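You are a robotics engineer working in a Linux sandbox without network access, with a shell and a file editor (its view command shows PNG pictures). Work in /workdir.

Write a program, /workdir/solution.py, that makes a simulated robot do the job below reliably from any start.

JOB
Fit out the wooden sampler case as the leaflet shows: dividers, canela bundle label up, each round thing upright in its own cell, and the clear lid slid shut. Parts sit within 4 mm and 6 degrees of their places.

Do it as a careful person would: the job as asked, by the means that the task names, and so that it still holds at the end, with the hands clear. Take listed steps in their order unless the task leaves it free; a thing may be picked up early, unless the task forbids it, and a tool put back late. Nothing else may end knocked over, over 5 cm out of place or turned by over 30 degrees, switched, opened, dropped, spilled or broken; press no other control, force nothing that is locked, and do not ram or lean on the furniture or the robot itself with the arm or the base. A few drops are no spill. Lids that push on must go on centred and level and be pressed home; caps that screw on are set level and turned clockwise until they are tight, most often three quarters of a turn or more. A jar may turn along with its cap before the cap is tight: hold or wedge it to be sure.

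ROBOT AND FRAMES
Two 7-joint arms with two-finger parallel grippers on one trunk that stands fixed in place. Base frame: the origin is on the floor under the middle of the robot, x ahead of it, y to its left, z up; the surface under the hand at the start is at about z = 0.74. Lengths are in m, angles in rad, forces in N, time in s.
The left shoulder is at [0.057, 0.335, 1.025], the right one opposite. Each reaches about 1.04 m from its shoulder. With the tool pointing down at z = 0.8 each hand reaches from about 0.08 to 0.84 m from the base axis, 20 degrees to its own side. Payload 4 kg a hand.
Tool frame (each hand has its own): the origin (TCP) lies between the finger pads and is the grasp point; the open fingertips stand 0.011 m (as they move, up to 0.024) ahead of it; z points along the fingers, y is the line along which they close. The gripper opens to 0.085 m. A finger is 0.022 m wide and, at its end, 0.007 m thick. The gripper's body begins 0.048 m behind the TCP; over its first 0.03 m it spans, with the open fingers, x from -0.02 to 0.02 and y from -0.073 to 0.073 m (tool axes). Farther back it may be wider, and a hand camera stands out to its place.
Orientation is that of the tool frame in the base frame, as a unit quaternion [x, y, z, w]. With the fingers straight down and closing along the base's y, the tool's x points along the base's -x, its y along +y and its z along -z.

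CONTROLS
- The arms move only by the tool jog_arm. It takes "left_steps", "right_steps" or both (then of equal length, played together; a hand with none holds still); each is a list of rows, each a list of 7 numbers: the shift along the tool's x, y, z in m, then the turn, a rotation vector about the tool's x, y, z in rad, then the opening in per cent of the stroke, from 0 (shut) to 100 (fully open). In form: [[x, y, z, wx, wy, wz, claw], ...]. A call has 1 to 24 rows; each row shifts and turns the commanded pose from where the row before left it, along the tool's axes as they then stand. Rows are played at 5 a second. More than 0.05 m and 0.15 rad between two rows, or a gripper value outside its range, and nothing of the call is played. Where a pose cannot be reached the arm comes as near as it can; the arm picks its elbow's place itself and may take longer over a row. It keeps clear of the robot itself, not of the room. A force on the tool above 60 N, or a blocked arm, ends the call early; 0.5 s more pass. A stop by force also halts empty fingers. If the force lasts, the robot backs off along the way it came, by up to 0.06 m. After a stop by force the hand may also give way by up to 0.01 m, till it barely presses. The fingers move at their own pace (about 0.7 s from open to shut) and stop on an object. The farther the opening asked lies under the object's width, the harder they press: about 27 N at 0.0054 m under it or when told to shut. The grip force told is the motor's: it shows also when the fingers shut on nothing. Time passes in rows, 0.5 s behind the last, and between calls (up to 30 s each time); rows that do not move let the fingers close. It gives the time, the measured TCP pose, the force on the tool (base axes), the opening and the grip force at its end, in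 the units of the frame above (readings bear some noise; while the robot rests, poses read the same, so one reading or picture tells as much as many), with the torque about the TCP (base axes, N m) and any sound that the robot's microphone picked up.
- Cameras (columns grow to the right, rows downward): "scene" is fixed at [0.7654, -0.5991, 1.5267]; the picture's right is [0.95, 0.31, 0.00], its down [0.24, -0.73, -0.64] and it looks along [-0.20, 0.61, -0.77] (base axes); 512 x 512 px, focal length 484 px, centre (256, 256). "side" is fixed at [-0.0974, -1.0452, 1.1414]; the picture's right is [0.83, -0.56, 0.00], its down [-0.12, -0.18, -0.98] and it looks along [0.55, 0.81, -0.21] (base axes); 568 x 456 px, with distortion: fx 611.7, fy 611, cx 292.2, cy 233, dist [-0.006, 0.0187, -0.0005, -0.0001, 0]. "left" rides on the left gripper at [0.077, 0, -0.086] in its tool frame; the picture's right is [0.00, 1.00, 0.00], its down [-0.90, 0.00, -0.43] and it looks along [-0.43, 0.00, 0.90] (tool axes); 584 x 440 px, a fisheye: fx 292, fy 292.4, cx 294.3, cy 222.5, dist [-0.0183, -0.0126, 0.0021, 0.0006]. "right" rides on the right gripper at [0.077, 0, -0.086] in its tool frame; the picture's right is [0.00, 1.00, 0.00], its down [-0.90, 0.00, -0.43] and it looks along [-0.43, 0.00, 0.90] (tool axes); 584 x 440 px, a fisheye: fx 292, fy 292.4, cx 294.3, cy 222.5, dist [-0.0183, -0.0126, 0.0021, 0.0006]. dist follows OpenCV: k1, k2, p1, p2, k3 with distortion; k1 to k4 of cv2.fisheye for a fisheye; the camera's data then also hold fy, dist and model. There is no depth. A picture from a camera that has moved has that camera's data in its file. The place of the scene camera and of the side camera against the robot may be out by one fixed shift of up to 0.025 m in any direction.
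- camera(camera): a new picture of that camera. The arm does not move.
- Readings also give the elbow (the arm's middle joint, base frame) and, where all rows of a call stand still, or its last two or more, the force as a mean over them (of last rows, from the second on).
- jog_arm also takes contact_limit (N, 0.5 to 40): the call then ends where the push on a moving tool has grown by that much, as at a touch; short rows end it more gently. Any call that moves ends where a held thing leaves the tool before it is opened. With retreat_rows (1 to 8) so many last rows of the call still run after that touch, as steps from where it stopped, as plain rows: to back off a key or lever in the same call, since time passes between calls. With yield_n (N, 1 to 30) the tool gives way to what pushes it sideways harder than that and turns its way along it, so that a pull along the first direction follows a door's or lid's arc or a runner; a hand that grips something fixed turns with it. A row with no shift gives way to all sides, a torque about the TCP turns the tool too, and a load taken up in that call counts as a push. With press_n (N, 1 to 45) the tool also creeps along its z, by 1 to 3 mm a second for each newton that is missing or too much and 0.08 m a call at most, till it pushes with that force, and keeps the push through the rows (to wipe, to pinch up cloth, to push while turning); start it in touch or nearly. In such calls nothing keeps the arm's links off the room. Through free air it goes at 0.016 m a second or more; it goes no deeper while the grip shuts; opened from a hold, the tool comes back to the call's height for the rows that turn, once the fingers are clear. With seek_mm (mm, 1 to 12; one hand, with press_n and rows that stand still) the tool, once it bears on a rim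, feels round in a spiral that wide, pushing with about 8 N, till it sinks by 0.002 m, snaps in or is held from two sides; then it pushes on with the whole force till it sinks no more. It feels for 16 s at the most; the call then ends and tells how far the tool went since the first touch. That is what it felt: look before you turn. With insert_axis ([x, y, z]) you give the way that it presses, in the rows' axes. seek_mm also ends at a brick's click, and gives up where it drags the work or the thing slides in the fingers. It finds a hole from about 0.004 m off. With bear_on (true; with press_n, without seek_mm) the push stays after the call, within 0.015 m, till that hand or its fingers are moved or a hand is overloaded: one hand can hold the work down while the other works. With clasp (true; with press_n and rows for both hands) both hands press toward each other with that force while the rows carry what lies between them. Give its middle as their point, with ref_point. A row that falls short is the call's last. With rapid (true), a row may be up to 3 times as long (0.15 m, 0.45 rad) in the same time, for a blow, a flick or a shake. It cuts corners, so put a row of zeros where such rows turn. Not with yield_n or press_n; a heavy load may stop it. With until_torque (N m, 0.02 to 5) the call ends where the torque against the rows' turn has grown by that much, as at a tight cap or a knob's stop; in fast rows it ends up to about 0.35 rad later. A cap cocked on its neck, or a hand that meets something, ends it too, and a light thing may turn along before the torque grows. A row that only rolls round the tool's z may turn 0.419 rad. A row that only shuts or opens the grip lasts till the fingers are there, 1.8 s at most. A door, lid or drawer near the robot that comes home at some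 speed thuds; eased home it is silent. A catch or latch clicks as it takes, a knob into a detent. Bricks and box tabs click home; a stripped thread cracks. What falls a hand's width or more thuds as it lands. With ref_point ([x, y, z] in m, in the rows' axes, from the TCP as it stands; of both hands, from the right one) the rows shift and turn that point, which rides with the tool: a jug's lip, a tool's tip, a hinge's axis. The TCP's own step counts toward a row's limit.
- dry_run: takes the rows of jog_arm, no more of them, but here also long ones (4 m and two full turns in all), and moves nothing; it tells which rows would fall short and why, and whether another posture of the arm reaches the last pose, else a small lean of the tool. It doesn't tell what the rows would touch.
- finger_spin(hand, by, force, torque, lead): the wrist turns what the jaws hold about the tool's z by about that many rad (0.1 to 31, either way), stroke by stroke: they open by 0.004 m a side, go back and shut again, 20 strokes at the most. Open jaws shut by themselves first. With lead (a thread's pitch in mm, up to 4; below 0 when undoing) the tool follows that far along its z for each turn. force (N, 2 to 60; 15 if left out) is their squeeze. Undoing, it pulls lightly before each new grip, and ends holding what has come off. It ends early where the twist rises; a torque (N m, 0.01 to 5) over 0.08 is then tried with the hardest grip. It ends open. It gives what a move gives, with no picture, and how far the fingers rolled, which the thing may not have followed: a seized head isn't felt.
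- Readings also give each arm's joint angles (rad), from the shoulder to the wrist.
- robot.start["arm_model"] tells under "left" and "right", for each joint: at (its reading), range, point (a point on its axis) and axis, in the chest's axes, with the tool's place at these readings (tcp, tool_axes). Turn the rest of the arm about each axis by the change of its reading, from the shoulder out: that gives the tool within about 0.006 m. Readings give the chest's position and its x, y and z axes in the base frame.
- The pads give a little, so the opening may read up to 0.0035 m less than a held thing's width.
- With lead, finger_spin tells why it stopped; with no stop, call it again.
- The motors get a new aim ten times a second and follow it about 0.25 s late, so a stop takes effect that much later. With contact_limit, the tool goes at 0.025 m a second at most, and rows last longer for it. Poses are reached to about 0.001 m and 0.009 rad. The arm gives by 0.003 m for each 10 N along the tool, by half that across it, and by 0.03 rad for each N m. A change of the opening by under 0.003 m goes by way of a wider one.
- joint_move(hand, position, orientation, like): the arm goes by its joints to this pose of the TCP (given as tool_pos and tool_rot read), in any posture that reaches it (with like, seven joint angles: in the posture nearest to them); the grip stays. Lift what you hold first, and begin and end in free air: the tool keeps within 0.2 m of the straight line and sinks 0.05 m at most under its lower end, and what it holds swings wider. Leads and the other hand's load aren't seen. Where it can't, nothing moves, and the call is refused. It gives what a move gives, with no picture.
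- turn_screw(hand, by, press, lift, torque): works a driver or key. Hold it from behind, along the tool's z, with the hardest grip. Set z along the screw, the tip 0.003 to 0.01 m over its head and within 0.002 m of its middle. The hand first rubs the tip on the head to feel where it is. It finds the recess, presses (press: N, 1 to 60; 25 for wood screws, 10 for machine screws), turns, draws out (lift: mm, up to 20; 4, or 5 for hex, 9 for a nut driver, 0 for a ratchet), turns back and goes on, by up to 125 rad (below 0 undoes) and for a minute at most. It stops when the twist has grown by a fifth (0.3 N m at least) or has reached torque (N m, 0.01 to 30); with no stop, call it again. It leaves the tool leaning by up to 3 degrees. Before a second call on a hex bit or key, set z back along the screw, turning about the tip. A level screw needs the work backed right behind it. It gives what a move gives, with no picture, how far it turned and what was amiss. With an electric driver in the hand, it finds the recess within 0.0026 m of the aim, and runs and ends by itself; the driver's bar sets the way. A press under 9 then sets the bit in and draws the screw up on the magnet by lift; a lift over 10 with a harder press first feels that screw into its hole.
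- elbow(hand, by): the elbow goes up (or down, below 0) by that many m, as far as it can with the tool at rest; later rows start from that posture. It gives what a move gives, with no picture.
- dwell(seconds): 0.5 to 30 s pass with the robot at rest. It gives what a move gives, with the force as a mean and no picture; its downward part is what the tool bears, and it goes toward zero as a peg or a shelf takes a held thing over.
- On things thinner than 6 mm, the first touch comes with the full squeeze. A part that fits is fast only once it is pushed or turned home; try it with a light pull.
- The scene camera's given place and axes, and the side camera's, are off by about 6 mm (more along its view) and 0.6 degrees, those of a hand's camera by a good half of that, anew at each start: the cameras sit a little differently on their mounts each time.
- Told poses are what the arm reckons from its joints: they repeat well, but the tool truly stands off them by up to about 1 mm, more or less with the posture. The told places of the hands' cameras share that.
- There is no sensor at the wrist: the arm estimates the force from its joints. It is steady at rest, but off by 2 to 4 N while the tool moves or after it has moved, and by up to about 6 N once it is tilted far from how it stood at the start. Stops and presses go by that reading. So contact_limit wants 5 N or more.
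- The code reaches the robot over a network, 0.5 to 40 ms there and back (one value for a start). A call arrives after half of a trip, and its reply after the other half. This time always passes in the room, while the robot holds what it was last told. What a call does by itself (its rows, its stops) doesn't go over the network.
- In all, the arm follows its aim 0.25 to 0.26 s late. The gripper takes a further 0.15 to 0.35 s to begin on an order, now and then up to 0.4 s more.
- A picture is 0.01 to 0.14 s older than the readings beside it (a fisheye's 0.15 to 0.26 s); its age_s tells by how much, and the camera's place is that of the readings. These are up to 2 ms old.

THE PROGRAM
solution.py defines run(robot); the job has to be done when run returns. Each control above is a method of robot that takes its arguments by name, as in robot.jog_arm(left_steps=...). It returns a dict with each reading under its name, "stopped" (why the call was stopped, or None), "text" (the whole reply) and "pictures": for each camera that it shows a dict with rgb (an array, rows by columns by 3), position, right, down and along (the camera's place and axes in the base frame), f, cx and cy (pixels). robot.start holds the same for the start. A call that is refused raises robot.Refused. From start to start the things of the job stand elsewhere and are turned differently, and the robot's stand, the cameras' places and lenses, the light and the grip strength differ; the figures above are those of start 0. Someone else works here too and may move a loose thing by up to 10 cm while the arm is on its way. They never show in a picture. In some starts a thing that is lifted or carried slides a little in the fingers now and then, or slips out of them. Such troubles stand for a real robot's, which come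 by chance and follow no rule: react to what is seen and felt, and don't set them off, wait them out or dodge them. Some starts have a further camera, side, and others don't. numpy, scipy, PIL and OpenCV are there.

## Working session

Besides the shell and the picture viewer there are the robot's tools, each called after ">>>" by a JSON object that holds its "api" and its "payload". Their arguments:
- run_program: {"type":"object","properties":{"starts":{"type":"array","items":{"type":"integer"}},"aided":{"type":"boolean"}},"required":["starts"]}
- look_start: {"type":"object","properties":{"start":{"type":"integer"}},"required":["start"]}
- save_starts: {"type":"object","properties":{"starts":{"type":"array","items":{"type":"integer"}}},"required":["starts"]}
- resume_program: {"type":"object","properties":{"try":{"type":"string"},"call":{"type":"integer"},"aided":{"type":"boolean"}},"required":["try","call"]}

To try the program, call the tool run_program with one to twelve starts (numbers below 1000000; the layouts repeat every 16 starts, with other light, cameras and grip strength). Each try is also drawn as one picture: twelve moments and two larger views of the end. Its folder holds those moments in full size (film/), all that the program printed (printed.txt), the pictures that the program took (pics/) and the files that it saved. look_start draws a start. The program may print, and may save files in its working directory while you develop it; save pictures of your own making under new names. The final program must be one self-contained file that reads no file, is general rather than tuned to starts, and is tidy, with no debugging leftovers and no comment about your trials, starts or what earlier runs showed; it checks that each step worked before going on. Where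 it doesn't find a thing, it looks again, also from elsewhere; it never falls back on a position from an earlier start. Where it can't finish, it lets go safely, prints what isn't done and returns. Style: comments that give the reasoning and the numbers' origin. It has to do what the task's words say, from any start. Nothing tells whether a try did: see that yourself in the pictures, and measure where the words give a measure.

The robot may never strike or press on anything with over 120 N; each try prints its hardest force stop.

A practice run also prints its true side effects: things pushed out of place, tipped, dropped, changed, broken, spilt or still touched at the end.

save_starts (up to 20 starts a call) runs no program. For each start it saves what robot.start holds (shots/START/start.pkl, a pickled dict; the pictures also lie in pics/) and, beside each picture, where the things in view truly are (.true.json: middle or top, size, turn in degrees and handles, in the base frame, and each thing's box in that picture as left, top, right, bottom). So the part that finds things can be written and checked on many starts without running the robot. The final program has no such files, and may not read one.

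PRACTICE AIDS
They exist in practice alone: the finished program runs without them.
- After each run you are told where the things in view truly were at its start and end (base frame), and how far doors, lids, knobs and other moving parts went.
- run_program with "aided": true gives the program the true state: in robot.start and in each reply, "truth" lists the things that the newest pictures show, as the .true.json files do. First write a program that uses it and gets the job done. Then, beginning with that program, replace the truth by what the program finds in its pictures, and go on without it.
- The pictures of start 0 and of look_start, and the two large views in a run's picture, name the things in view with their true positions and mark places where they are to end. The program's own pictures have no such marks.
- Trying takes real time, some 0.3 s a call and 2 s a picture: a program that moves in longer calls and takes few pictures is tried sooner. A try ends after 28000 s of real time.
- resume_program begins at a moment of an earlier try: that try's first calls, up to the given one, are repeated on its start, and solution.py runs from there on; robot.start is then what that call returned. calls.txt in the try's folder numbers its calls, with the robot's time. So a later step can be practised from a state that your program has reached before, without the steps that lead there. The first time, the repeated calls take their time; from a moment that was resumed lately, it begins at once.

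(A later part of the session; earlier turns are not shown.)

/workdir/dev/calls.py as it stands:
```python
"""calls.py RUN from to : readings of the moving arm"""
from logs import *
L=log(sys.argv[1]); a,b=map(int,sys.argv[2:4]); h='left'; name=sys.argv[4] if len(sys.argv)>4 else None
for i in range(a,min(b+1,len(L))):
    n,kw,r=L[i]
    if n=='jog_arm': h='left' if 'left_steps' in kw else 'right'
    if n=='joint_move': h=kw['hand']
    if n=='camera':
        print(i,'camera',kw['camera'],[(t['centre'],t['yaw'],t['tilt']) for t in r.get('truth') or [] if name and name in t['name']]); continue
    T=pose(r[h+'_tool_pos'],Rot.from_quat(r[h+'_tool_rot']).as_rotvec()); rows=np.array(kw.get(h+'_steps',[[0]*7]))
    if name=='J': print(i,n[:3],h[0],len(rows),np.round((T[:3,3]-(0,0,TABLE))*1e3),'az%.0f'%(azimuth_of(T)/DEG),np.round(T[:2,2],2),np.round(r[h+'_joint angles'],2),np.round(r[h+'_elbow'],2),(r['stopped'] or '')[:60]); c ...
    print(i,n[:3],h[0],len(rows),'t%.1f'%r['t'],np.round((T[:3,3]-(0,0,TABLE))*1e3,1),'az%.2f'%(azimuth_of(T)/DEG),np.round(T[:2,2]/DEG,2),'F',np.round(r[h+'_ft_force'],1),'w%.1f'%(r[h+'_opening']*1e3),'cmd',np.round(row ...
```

View /tmp/m.png

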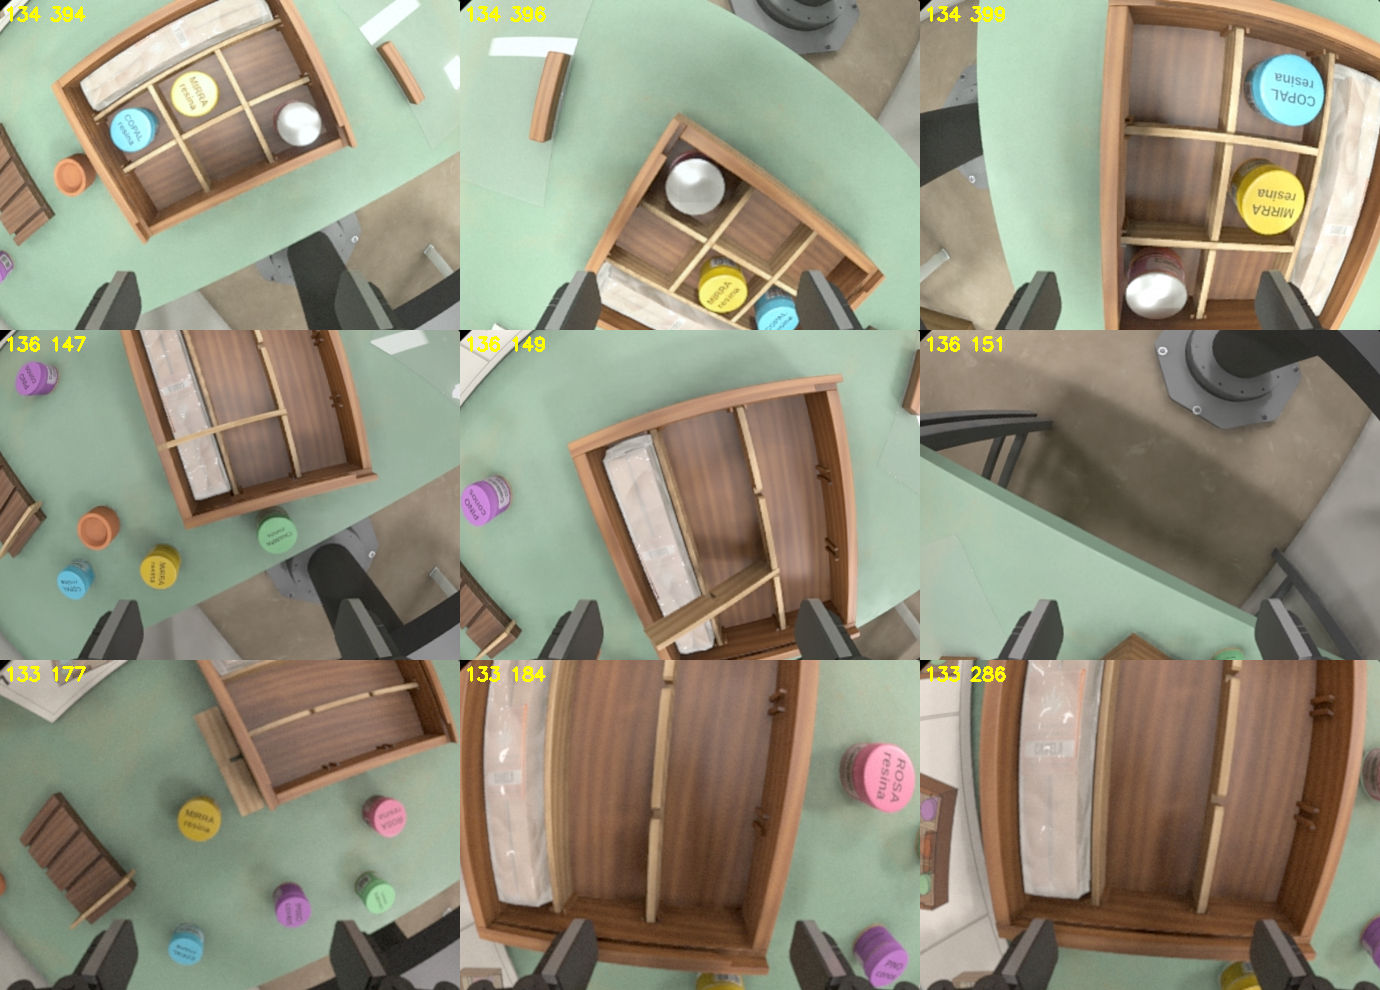

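```bash
cd /workdir/dev; python3 calls.py 027_start133 184 224 short | grep -v "jog . 24\|jog . 1[0-9].*w8" | cut -c1-200; python3 falls.py 027_start134 027_start136 027_start133 027_start130 027_start135 027_start137 > /dev/null 2>&1 &
sleep 1; sed -n 75,170p ../src/a_geometry.py
```

```text
184 camera left [([0.538, 0.091, 0.742], -5.0, 90), ([0.49, 0.288, 0.76], -84.0, 0)]
185 jog l 11 t388.2 [539.   96.2  60.7] az-94.88 [-0.99 -9.89] F [ 0.3 -1.8 -0.1] w0.0 cmd [-53.5 -10.3  13.7]  
186 jog l 3 t389.4 [539.   96.1  59.5] az-95.45 [-1.04 -9.89] F [-1.5 -0.6  0.2] w0.0 cmd [-0.2 -0.   0.9]  
187 jog l 19 t393.3 [539.   96.7  29.4] az-95.45 [-1.04 -9.89] F [-0.9 -0.7  0.2] w0.0 cmd [-6.2 -0.  35.2] stopped in row 17 (left hand): the force on the tool changed by as muc 
188 jog l 15 t396.9 [531.4 101.3  28.4] az-95.29 [ -0.07 -10.26] F [ 4.  -2.9  7.7] w0.0 cmd [-6.5 14.6 -1.1]  
189 jog l 9 t399.2 [526.2 102.5  83.4] az-95.29 [-0.94 -9.82] F [-0.3 -1.4 -1.3] w0.0 cmd [ 11.2  -1.  -61.5]  
191 camera left [([0.534, 0.091, 0.742], -5.0, 90), ([0.49, 0.288, 0.76], -84.0, 0)]
193 camera left [([0.534, 0.091, 0.742], -5.0, 90), ([0.49, 0.288, 0.76], -84.0, 0)]
195 jog l 7 t416.7 [542.1 135.4  71.3] az89.60 [-0.4   0.08] F [-1.7 -1.9  0.9] w85.1 cmd [ 3.3  1.4 24.8]  
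196 camera left [([0.534, 0.091, 0.742], -5.0, 90), ([0.49, 0.288, 0.76], -84.0, 0)]
199 camera left [([0.534, 0.091, 0.742], -5.0, 90), ([0.49, 0.288, 0.76], -84.0, 0)]
200 jog l 13 t433.0 [533.8 100.8  58.5] az-95.02 [ -1.81 -19.42] F [-0.5 -2.4 -2.1] w0.0 cmd [-63.5  -9.8   5.4]  
201 jog l 3 t434.1 [534.9 101.3  60.6] az-95.02 [ -1.81 -19.42] F [-1.7 -1.5 -1.3] w0.0 cmd [ 0.6 -0.8 -1.9]  
202 jog l 3 t435.3 [534.   99.9  60.7] az-95.02 [ -1.81 -19.42] F [-0.9 -1.5 -1.1] w0.0 cmd [ 0.9 -0.1  0.3]  
203 jog l 20 t439.4 [534.4  99.5  30. ] az-95.02 [ -1.81 -19.42] F [-1.5 -0.7  0.5] w0.0 cmd [-12.4  -0.   34. ] stopped in row 18 (left hand): the force on the tool changed by as muc 
204 jog l 15 t442.9 [524.5 103.2  30.3] az-95.19 [ -1.21 -19.6 ] F [ 1.3 -2.8 10.2] w0.0 cmd [-6.4 14.5 -2.3]  
205 jog l 9 t445.3 [520.8 104.9  85.2] az-95.02 [ -1.89 -19.34] F [-0.4 -3.7 -2.2] w0.0 cmd [ 21.   -0.6 -57.6]  
207 camera left [([0.52, 0.096, 0.742], -5.0, 90), ([0.49, 0.288, 0.76], -84.0, 0)]
209 camera left [([0.52, 0.096, 0.742], -5.0, 90), ([0.49, 0.288, 0.76], -84.0, 0)]
210 jog l 7 t457.2 [506.8  55.5  73.8] az-89.92 [-0.24  0.08] F [ 0.1 -1.8 -1.4] w85.1 cmd [  5.  -10.4  55.5]  
211 camera left [([0.52, 0.096, 0.742], -5.0, 90), ([0.49, 0.288, 0.76], -84.0, 0)]
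213 jog l 9 t464.9 [531.6 139.7  74.4] az89.68 [-0.16  0.16] F [-1.  -2.3 -0.4] w85.1 cmd [14.5 -0.5 22. ]  
214 camera left [([0.52, 0.096, 0.742], -5.0, 90), ([0.49, 0.288, 0.76], -84.0, 0)]
215 jog l 12 t472.6 [520.1 101.6  57.9] az84.63 [-1.27 -9.8 ] F [-0.4 -1.2 -1. ] w0.0 cmd [-31.6 -10.   18.4]  
216 jog l 3 t473.7 [521.5 100.7  59.9] az84.71 [-1.1  -9.81] F [-1.5 -0.1 -1.7] w0.0 cmd [-0.9  1.2 -1.7]  
217 jog l 20 t477.8 [522.6 100.9  29.2] az84.71 [-1.1  -9.81] F [-1.   0.4 -0.3] w0.0 cmd [ 6.2 -0.1 35.6] stopped in row 18 (left hand): the force on the tool changed by as muc 
218 jog l 10 t480.3 [521.1 102.3  29.2] az84.63 [-0.63 -9.98] F [ 0.6 -2.8  9.3] w0.0 cmd [ 4.  -2.9 -0.7]  
219 jog l 9 t482.6 [519.4 104.7  84.9] az84.63 [-0.63 -9.98] F [-0.1 -1.6 -1.7] w0.0 cmd [-10.8   0.3 -60.7]  
220 jog l 20 t487.2 [450.4 140.9 188.4] az-29.91 [-0.36 -0.02] F [-1.9 -0.8 -0.7] w85.1 cmd [ -44.4  -56.6 -101.3]  
221 camera left [([0.517, 0.099, 0.742], -5.0, 90), ([0.49, 0.288, 0.76], -84.0, 0)]
223 camera left [([0.517, 0.099, 0.742], -5.0, 90), ([0.49, 0.288, 0.76], -84.0, 0)]
224 jog l 7 t495.9 [505.6  58.   75.1] az-89.84 [-0.16 -0.  ] F [-1.4 -0.2  0.3] w85.1 cmd [ 3.6 -8.5 54.6]  

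def lifted(T, height):
    return pose(height * UP) @ T


# ---------------------------------------------------------------- shapes

def box(x0, x1, y0, y1, z0, z1):
    (x0, x1), (y0, y1) = sorted((x0, x1)), sorted((y0, y1))
    return [(x0, y0), (x1, y0), (x1, y1), (x0, y1)], z0, z1


def drum(radius, z0, z1, sides=28):
    angles = np.arange(sides) * 2 * np.pi / sides
    return np.c_[np.cos(angles), np.sin(angles)] * radius / np.cos(np.pi / sides), z0, z1


class Shape:
    """A union of convex prisms (outline, from, to; in mm) drawn out along the third of `axes`.

    One description serves three ends: clearance, lines of sight and the edges a camera sees.
    With `limbs`, the lines along a round side count as edges where they form the outline.
    """

    def __init__(self, prisms, bevel=0.0, step=4, least=1, axes=np.eye(3), limbs=False, trusted=lambda points: True):
        self.bevel = bevel * MM
        self.planes, self.parts, edges = [], [], []
        for outline, z0, z1 in prisms:
            skin = []
            corners = np.array(outline, float)
            ahead = np.roll(corners, -1, 0)
            if np.sum(corners[:, 0] * ahead[:, 1] - corners[:, 1] * ahead[:, 0]) < 0:
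                corners = corners[::-1]
            corners = np.c_[corners, np.zeros(len(corners))]
            sides = np.roll(corners, -1, 0) - corners
            normals = unit(np.cross(sides, UP))
            self.planes.append((np.r_[normals, [UP, -UP]] @ axes,
                                np.r_[np.sum(normals * corners, 1), z1, -z0] * MM))
            for i, (corner, side) in enumerate(zip(corners, sides)):
                lines = [(corner + z1 * UP, side, UP), (corner + z0 * UP, side, -UP)]
                if limbs or normals[i] @ normals[i - 1] < 0.7:
                    lines.append((corner + z0 * UP, (z1 - z0) * UP, normals[i - 1]))
                for origin, run, other in lines:
                    count = max(least, int(np.ceil(np.linalg.norm(run) / step)))
                    edges += [(origin + run * (k + 0.5) / count, normals[i], other) for k in range(count)]
                    skin += [origin + run * k / count for k in range(count)]
            self.parts.append(np.array(skin) @ axes * MM)
        points, first, second = np.array(edges).transpose(1, 0, 2) @ axes
        # An edge counts only where it can be trusted to show, and not where two prisms meet.
        real = np.ones(len(points), bool) & trusted(points)
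        points = points * MM
        for a, b in ((first, second), (second, first)):
            for along in (-1, 1):
                real &= self.distance(points + 0.1 * MM * (a + along * b)) > 0
        self.edges = points[real], first[real], second[real]
        self.skin = np.concatenate(self.parts)
        self.middle = (self.skin.min(0) + self.skin.max(0)) / 2
        self.radius = np.linalg.norm(self.skin - self.middle, axis=1).max()

    def facets(self, count=120):
        """Points spread evenly over a convex shape's surface, and their outward normals."""
        hull = ConvexHull(self.skin)
        corners = self.skin[hull.simplices]
        areas = np.linalg.norm(np.cross(corners[:, 1] - corners[:, 0], corners[:, 2] - corners[:, 0]), axis=1)
        k = np.searchsorted(np.cumsum(areas), (np.arange(count) + 0.5) / count * areas.sum())
        shares = np.random.default_rng(0).dirichlet((1, 1, 1), count)
        return np.einsum('ij,ijk->ik', shares, corners[k]), hull.equations[k, :3]

    def distance(self, points):
        """Distance from the surface (below 0 inside); near corners it errs on the safe side."""
        return np.min([(points @ A.T - b).max(-1) for A, b in self.planes], 0)

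    def depth(self, point, direction):
        """How far it is from a point inside a single prism to its surface."""
        A, b = self.planes[0]
        return np.min((b - A @ point) / np.maximum(A @ direction, 1e-6))

    def entry(self, eye, rays, grow=0.0):
        """After how many of its lengths each ray enters the shape, grown by so much; infinite if it misses."""
        first = np.full(len(rays), np.inf)
        for A, b in self.planes:
            rate = rays @ A.T
            rate[np.abs(rate) < 1e-12] = 1e-12
            t = (b + grow - A @ eye) / rate
            enter = np.where(rate < 0, t, 0).max(1)
            leave = np.where(rate > 0, t, np.inf).min(1)
            first = np.where(enter < np.minimum(leave, first), enter, first)
        return first

    def blocks(self, eye, points, grow=0.0):
        """Whether the shape stands between the eye and each point."""
        return self.entry(eye, points - eye, grow) < 1
```

```bash
cd /workdir; wc -l src/*.py; ls /tmp/falls | tail -30; ps aux | grep python | head
```

```text
   166 src/a_geometry.py
   218 src/b_camera.py
   201 src/b_fit.py
   333 src/c_arm.py
   401 src/d_things.py
   338 src/e_plan.py
   697 src/f_job.py
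  2354 total
026_start132_219.pkl
026_start132_305.pkl
026_start132_310.pkl
026_start132_325.pkl
026_start132_331.pkl
026_start132_378.pkl
026_start132_384.pkl
026_start132_404.pkl
026_start132_410.pkl
026_start132_418.pkl
026_start132_423.pkl
026_start132_444.pkl
026_start132_449.pkl
026_start132_455.pkl
026_start132_482.pkl
026_start132_486.pkl
026_start132_500.pkl
026_start132_506.pkl
026_start132_552.pkl
026_start132_558.pkl
026_start132_577.pkl
026_start132_582.pkl
026_start132_648.pkl
026_start132_653.pkl
026_start132_682.pkl
026_start132_687.pkl
027_start134_087.pkl
027_start134_092.pkl
027_start134_133.pkl
027_start134_137.pkl
agent    10100  0.0  0.0   4320  2636 ?        S    07:11   0:00 grep python
```

```bash
cd /workdir; cat src/b_fit.py
```

```text
# ---------------------------------------------------------------- fitting shapes to pictures

def freedoms(**spans):
    """Twists in a thing's own frame, one per freedom, each as long as the range to be searched."""
    return np.array([np.eye(6)[('x', 'y', 'z', 'roll', 'pitch', 'yaw').index(name)] * span
                     for name, span in spans.items()])


def fit(views, shape, T, twists, colour, covers=(), outer_only=True):
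    """Move a shape within the twists' range until its edges lie on those in the views.

    Returns the pose and the share of its visible edges that the pictures bear out.
    """
    def outlines(reach):
        found = [Outline(v, shape, T, [v.hand, *covers], r, colour) for v, r in zip(views, reach)]
        return [o for o in found if o.count]

    # First by vote over a shrinking grid, which neighbouring edges cannot mislead ...
    scales = np.array([v.focal[0] / np.linalg.norm(apply(T, shape.middle) - v.eye) for v in views])
    extent = np.linalg.norm(twists[:, :3].sum(0)) + shape.radius * np.linalg.norm(twists[:, 3:].sum(0))
    grid = np.array(list(itertools.product(np.linspace(-1, 1, 9 if len(twists) < 4 else 7), repeat=len(twists))))
    size = 1.0
    while size * extent * scales.max() > 3:
        votes = -0.05 * np.sum(grid ** 2, 1)
        seen = outlines(np.ceil(np.minimum(size * extent * scales, 70)) + 2)
        for o in seen:
            use = np.flatnonzero(o.outer | (not outer_only))
            use = use[::1 + len(use) * len(seen) // 400]
            if len(use):
                shifts = o.rates(T, twists * size)[use]
                blur = max(0.7, np.median(np.linalg.norm(shifts, axis=1)) / 7) / o.PITCH
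                response = cv2.GaussianBlur(o.response[use] ** 2, (0, 1), blur) * np.sqrt(blur)
                index = np.clip((grid @ shifts.T - o.offsets[0]) / o.PITCH + 0.5, 0, len(o.offsets) - 1)
                votes += response[np.arange(len(use)), index.astype(int)].sum(1)
        T = T @ nudge(grid[votes.argmax()] @ twists * size)
        size /= 3
    # ... then by least squares, heeding stray edges less and less.
    agree = np.zeros(1)
    for within in (2.5, 1.5, 1.0):
        seen = outlines([5] * len(views))
        if not seen:
            break
        rates = np.concatenate([o.rates(T, twists) for o in seen])
        offsets, weights = np.concatenate([o.found(within) for o in seen], 1)
        use = np.concatenate([o.outer | (not outer_only) for o in seen])
        if use.sum() < 6:
            break
        step = np.zeros(len(twists))
        for _ in range(4):
            w = use * weights / (1 + ((rates @ step - offsets) / (within / 2)) ** 2)
            step = np.linalg.solve(rates.T @ (rates * w[:, None]) + np.eye(len(twists)), rates.T @ (w * offsets))
        T = T @ nudge(step @ twists)
        agree = (weights * (np.abs(rates @ step - offsets) < 1.2))[use]
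    return T, agree.mean()


class Overhead:
    """What the views show of a level plane, as a map over an area (x0, x1, y0, y1)."""

    CELL = 3 * MM

    def __init__(self, views, colour, height, area, known=()):
        self.xs, self.ys = np.arange(area[0], area[1], self.CELL), np.arange(area[2], area[3], self.CELL)
        plane = np.stack(np.broadcast_arrays(self.xs[:, None], self.ys[None], TABLE + height), -1)
        total = weight = np.zeros(plane.shape[:2])
        for view in views:
            pixels = view.project(plane)
            # Steep views count far more: they show tops, not sides.
            w = sample(view.free(known), pixels) * np.clip(unit(view.eye - plane)[..., 2], 0, 1) ** 4
            total, weight = total + w * sample(view.likeness(colour), pixels), weight + w
        self.seen = np.float32(weight > 0.03)
        self.match = np.float32(total / np.maximum(weight, 0.03)) * self.seen

    def sweep(self, face, yaws, back=np.inf):
        """Best (score, pose) for a patch of the face's outline that matches inside and not around.

        What lies farther back than `back` (along the face's y) is left out of account.
        """
        half = int((face.radius + np.linalg.norm(face.middle[:2]) + 18 * MM) / self.CELL)
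        steps = np.arange(-half, half + 1) * self.CELL
        square = np.stack(np.broadcast_arrays(steps[:, None], steps[None], face.middle[2]), -1)
        best = -1, None
        for yaw in yaws:
            turned = square @ pose(turn=yaw * UP)[:3, :3]
            A, b = face.planes[0]
            distance = (turned @ A[:-2].T - b[:-2]).max(-1)
            ring = (np.abs(distance - 10 * MM) < 6 * MM) & (turned[..., 1] < back)
            inside, around = (np.float32(mask / mask.sum()) for mask in (distance < 0, ring))
            sums = [cv2.filter2D(image, -1, kernel, borderType=cv2.BORDER_CONSTANT) for image, kernel in
                    ((self.match, inside), (self.seen, inside), (self.match, around), (self.seen, around))]
            score = sums[0] / np.maximum(sums[1], 0.7) - sums[2] / np.maximum(sums[3], 0.3)
            i, j = np.unravel_index(score.argmax(), score.shape)
            if score[i, j] > best[0]:
                best = score[i, j], flat(self.xs[i], self.ys[j], yaw)
        return best


class Trace:
    """Finds a convex thing that may lie any way, by breeding poses that the views bear out."""

    # Per round: the size of a change (mm), how many poses go on, and how many changes each one tries.
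    ROUNDS = ((8, 200, 12), (6, 200, 12), (5, 150, 16), (4, 120, 16), (3, 100, 20), (2.5, 80, 20),
              (2, 60, 25), (1.5, 40, 30), (1, 24, 30), (0.7, 12, 40), (0.5, 6, 60))

    def __init__(self, views, shape, colour, area, covers, masked, firm):
        """Of the `covers` that may hide it, the `masked` ones look like it, and the `firm` ones can't be entered."""
        self.views, self.shape, self.area, self.firm = views, shape, area, firm
        self.random = np.random.default_rng(0)
        self.points, self.normals = shape.facets()
        half = np.ptp(shape.skin, axis=0) / 2
        # A turn by these angles moves the thing's far corners as much as a unit shift does.
        self.scales = np.r_[1, 1, 1, 1.5 / np.sqrt(half @ half - half ** 2)]
        self.clues, self.depths = [], []
        for view in views:
            # Mat and wood speak against a pose far more than a label or a glint does.
            own, ground = view.owned(colour), np.maximum(view.likeness(MAT), view.likeness(WOOD))
            # Edges count less where the colour is far, and where a firm solid accounts for them.
            near = 0.3 + 0.7 * cv2.dilate(cv2.blur(own, (3, 3)), np.ones((7, 7)))
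            for pixel in (p for solid in firm for p in Outline(view, *solid).pixels):
                cv2.circle(near, np.int32(pixel + 0.5).tolist(), 3, 0.3, -1)
            rays = view.rays(view.pixels)
            usable = view.free(masked) * np.any([self.outside(view.on_plane(rays, TABLE + z)).max(-1) < 0 for z in (0, 0.07)], 0)
            self.clues.append(np.dstack([own - (1 - own) * (0.12 + 0.4 * ground), near[..., None] * view.grain[..., 1:],
                                         np.ones_like(own)]) * usable[..., None])
            self.depths.append(view.depth(rays, covers))

    def support(self, poses, clues):
        """For each pose, how well its face shows the colour and its edges lie along those seen; and
        how much of it is in view, which is the most that this could come to."""
        edges, first, second = self.shape.edges
        crease, along = np.sum(first * second, 1) < 0.7, unit(np.cross(first, second))
        total = np.zeros((2, len(poses)))
        for view, clue, depth in zip(self.views, clues, self.depths):
            eye = (view.eye - poses[:, None, :3, 3]) @ poses[:, :3, :3]
            # On average a convex thing shows a quarter of its surface.
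            shown = np.maximum(np.sum(unit(eye - self.points) * self.normals, 2), 0) * 0.3 / (len(self.points) / 4)
            a, b = (np.sum((eye - edges) * side, 2) > 0 for side in (first, second))
            lined = (a != b) + 0.6 * (a & b & crease)
            for local, weight in ((self.points, shown), (edges, lined / np.maximum(lined.sum(1, keepdims=True), 1))):
                i, k = np.nonzero(weight)
                points = np.einsum('nij,nj->ni', poses[i, :3, :3], local[k]) + poses[i, :3, 3]
                pixels = view.project(points)
                found = sample(clue, pixels)
                if local is edges:
                    x, y = unit(view.project(points + MM * np.einsum('nij,nj->ni', poses[i, :3, :3], along[k])) - pixels).T
                    found[:, 0] = found[:, 1] * (x * x - y * y) + found[:, 2] * 2 * x * y
                clear = weight[i, k] * (np.linalg.norm(points - view.eye, axis=1) < sample(depth, pixels) + 4 * MM)
                total += [np.bincount(i, clear * found[:, channel], len(poses)) for channel in (0, 3)]
        return total / len(self.views)

    def score(self, poses, clues):
        borne, visible = self.support(poses, clues)
        # It can't lie in the table, in a firm solid or off the area; each mm beyond the first costs.
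        faces = self.points @ poses[:, :3, :3].transpose(0, 2, 1) + poses[:, None, :3, 3]
        wrong = [TABLE - faces[..., 2], self.outside(faces.mean(1))]
        wrong += [-shape.distance(apply(inv(T), faces[:, ::3])) for shape, T in self.firm]
        # Chance alone bears out about 0.15 of what is in view.
        return borne - 0.15 * visible - 0.05 * np.maximum(np.concatenate(wrong, 1).max(1) / MM - 1, 0)

    def outside(self, points):
        return np.concatenate([self.area[[0, 2]] - points[..., :2], points[..., :2] - self.area[[1, 3]]], -1)

    def offspring(self, poses, size, count):
        """Random changes of each pose about the thing's middle; the first is no change."""
        shape = len(poses), count, 6
        twists = self.random.normal(size=shape) * self.random.random(shape) * self.scales * size
        twists[:, 0] = 0
        steps = stacked(Rotation.from_rotvec(twists[..., 3:].reshape(-1, 3)), self.shape.middle,
                        self.shape.middle + twists[..., :3].reshape(-1, 3))
        return poses[:, None] @ steps.reshape(*shape[:2], 4, 4)

    def breed(self, poses):
        for size, keep, count in self.ROUNDS:
            clues = [cv2.GaussianBlur(clue, (0, 0), 0.3 + size / 2) * np.float32([1, 1 + size / 5, 1 + size / 5, 1])
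                     for clue in self.clues]
            poses = self.offspring(poses[np.argsort(-self.score(poses, clues))[:keep]], size * MM, count)
            scores = self.score(poses.reshape(-1, 4, 4), clues).reshape(-1, count)
            poses = poses[np.arange(len(poses)), scores.argmax(1)]
        # A long thing's sides fit as well a little way along, so its ends get a say of their own.
        poses = poses[scores.max(1).argmax()] @ np.array([pose((x * MM, 0, 0)) for x in range(-20, 21)])
        best = poses[[self.score(poses, clues).argmax()]]
        borne, visible = self.support(best, clues)[:, 0]
        return borne / max(visible, 0.5), best[0]

    def anywhere(self):
        """(share borne out, pose) of the best match in the area, on the table or on what stands there."""
        seeds = [np.zeros((0, 3))]
        for view, clue in zip(self.views, self.clues):
            pixels = np.argwhere(cv2.blur(clue[..., 0], (3, 3)) > 0.3)[:, ::-1]
            if len(pixels):
                seeds.append(view.on_plane(view.rays(self.random.choice(pixels, 20000)), TABLE + self.random.uniform(0, 0.06, (20000, 1))))
        seeds = np.concatenate(seeds)
        seeds = seeds[self.outside(seeds).max(1) < 0]
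        if not len(seeds):
            return 0.0, None
        # A long thing can lie only as steeply as the case is high.
        steepest = min(np.pi / 2, 0.05 / np.ptp(self.shape.skin[:, 0]))
        turns = Rotation.from_euler('ZYX', self.random.uniform(-1, 1, (8000, 3)) * (np.pi, steepest, np.pi))
        return self.breed(stacked(turns, self.shape.middle, self.random.choice(seeds, 8000)))
```

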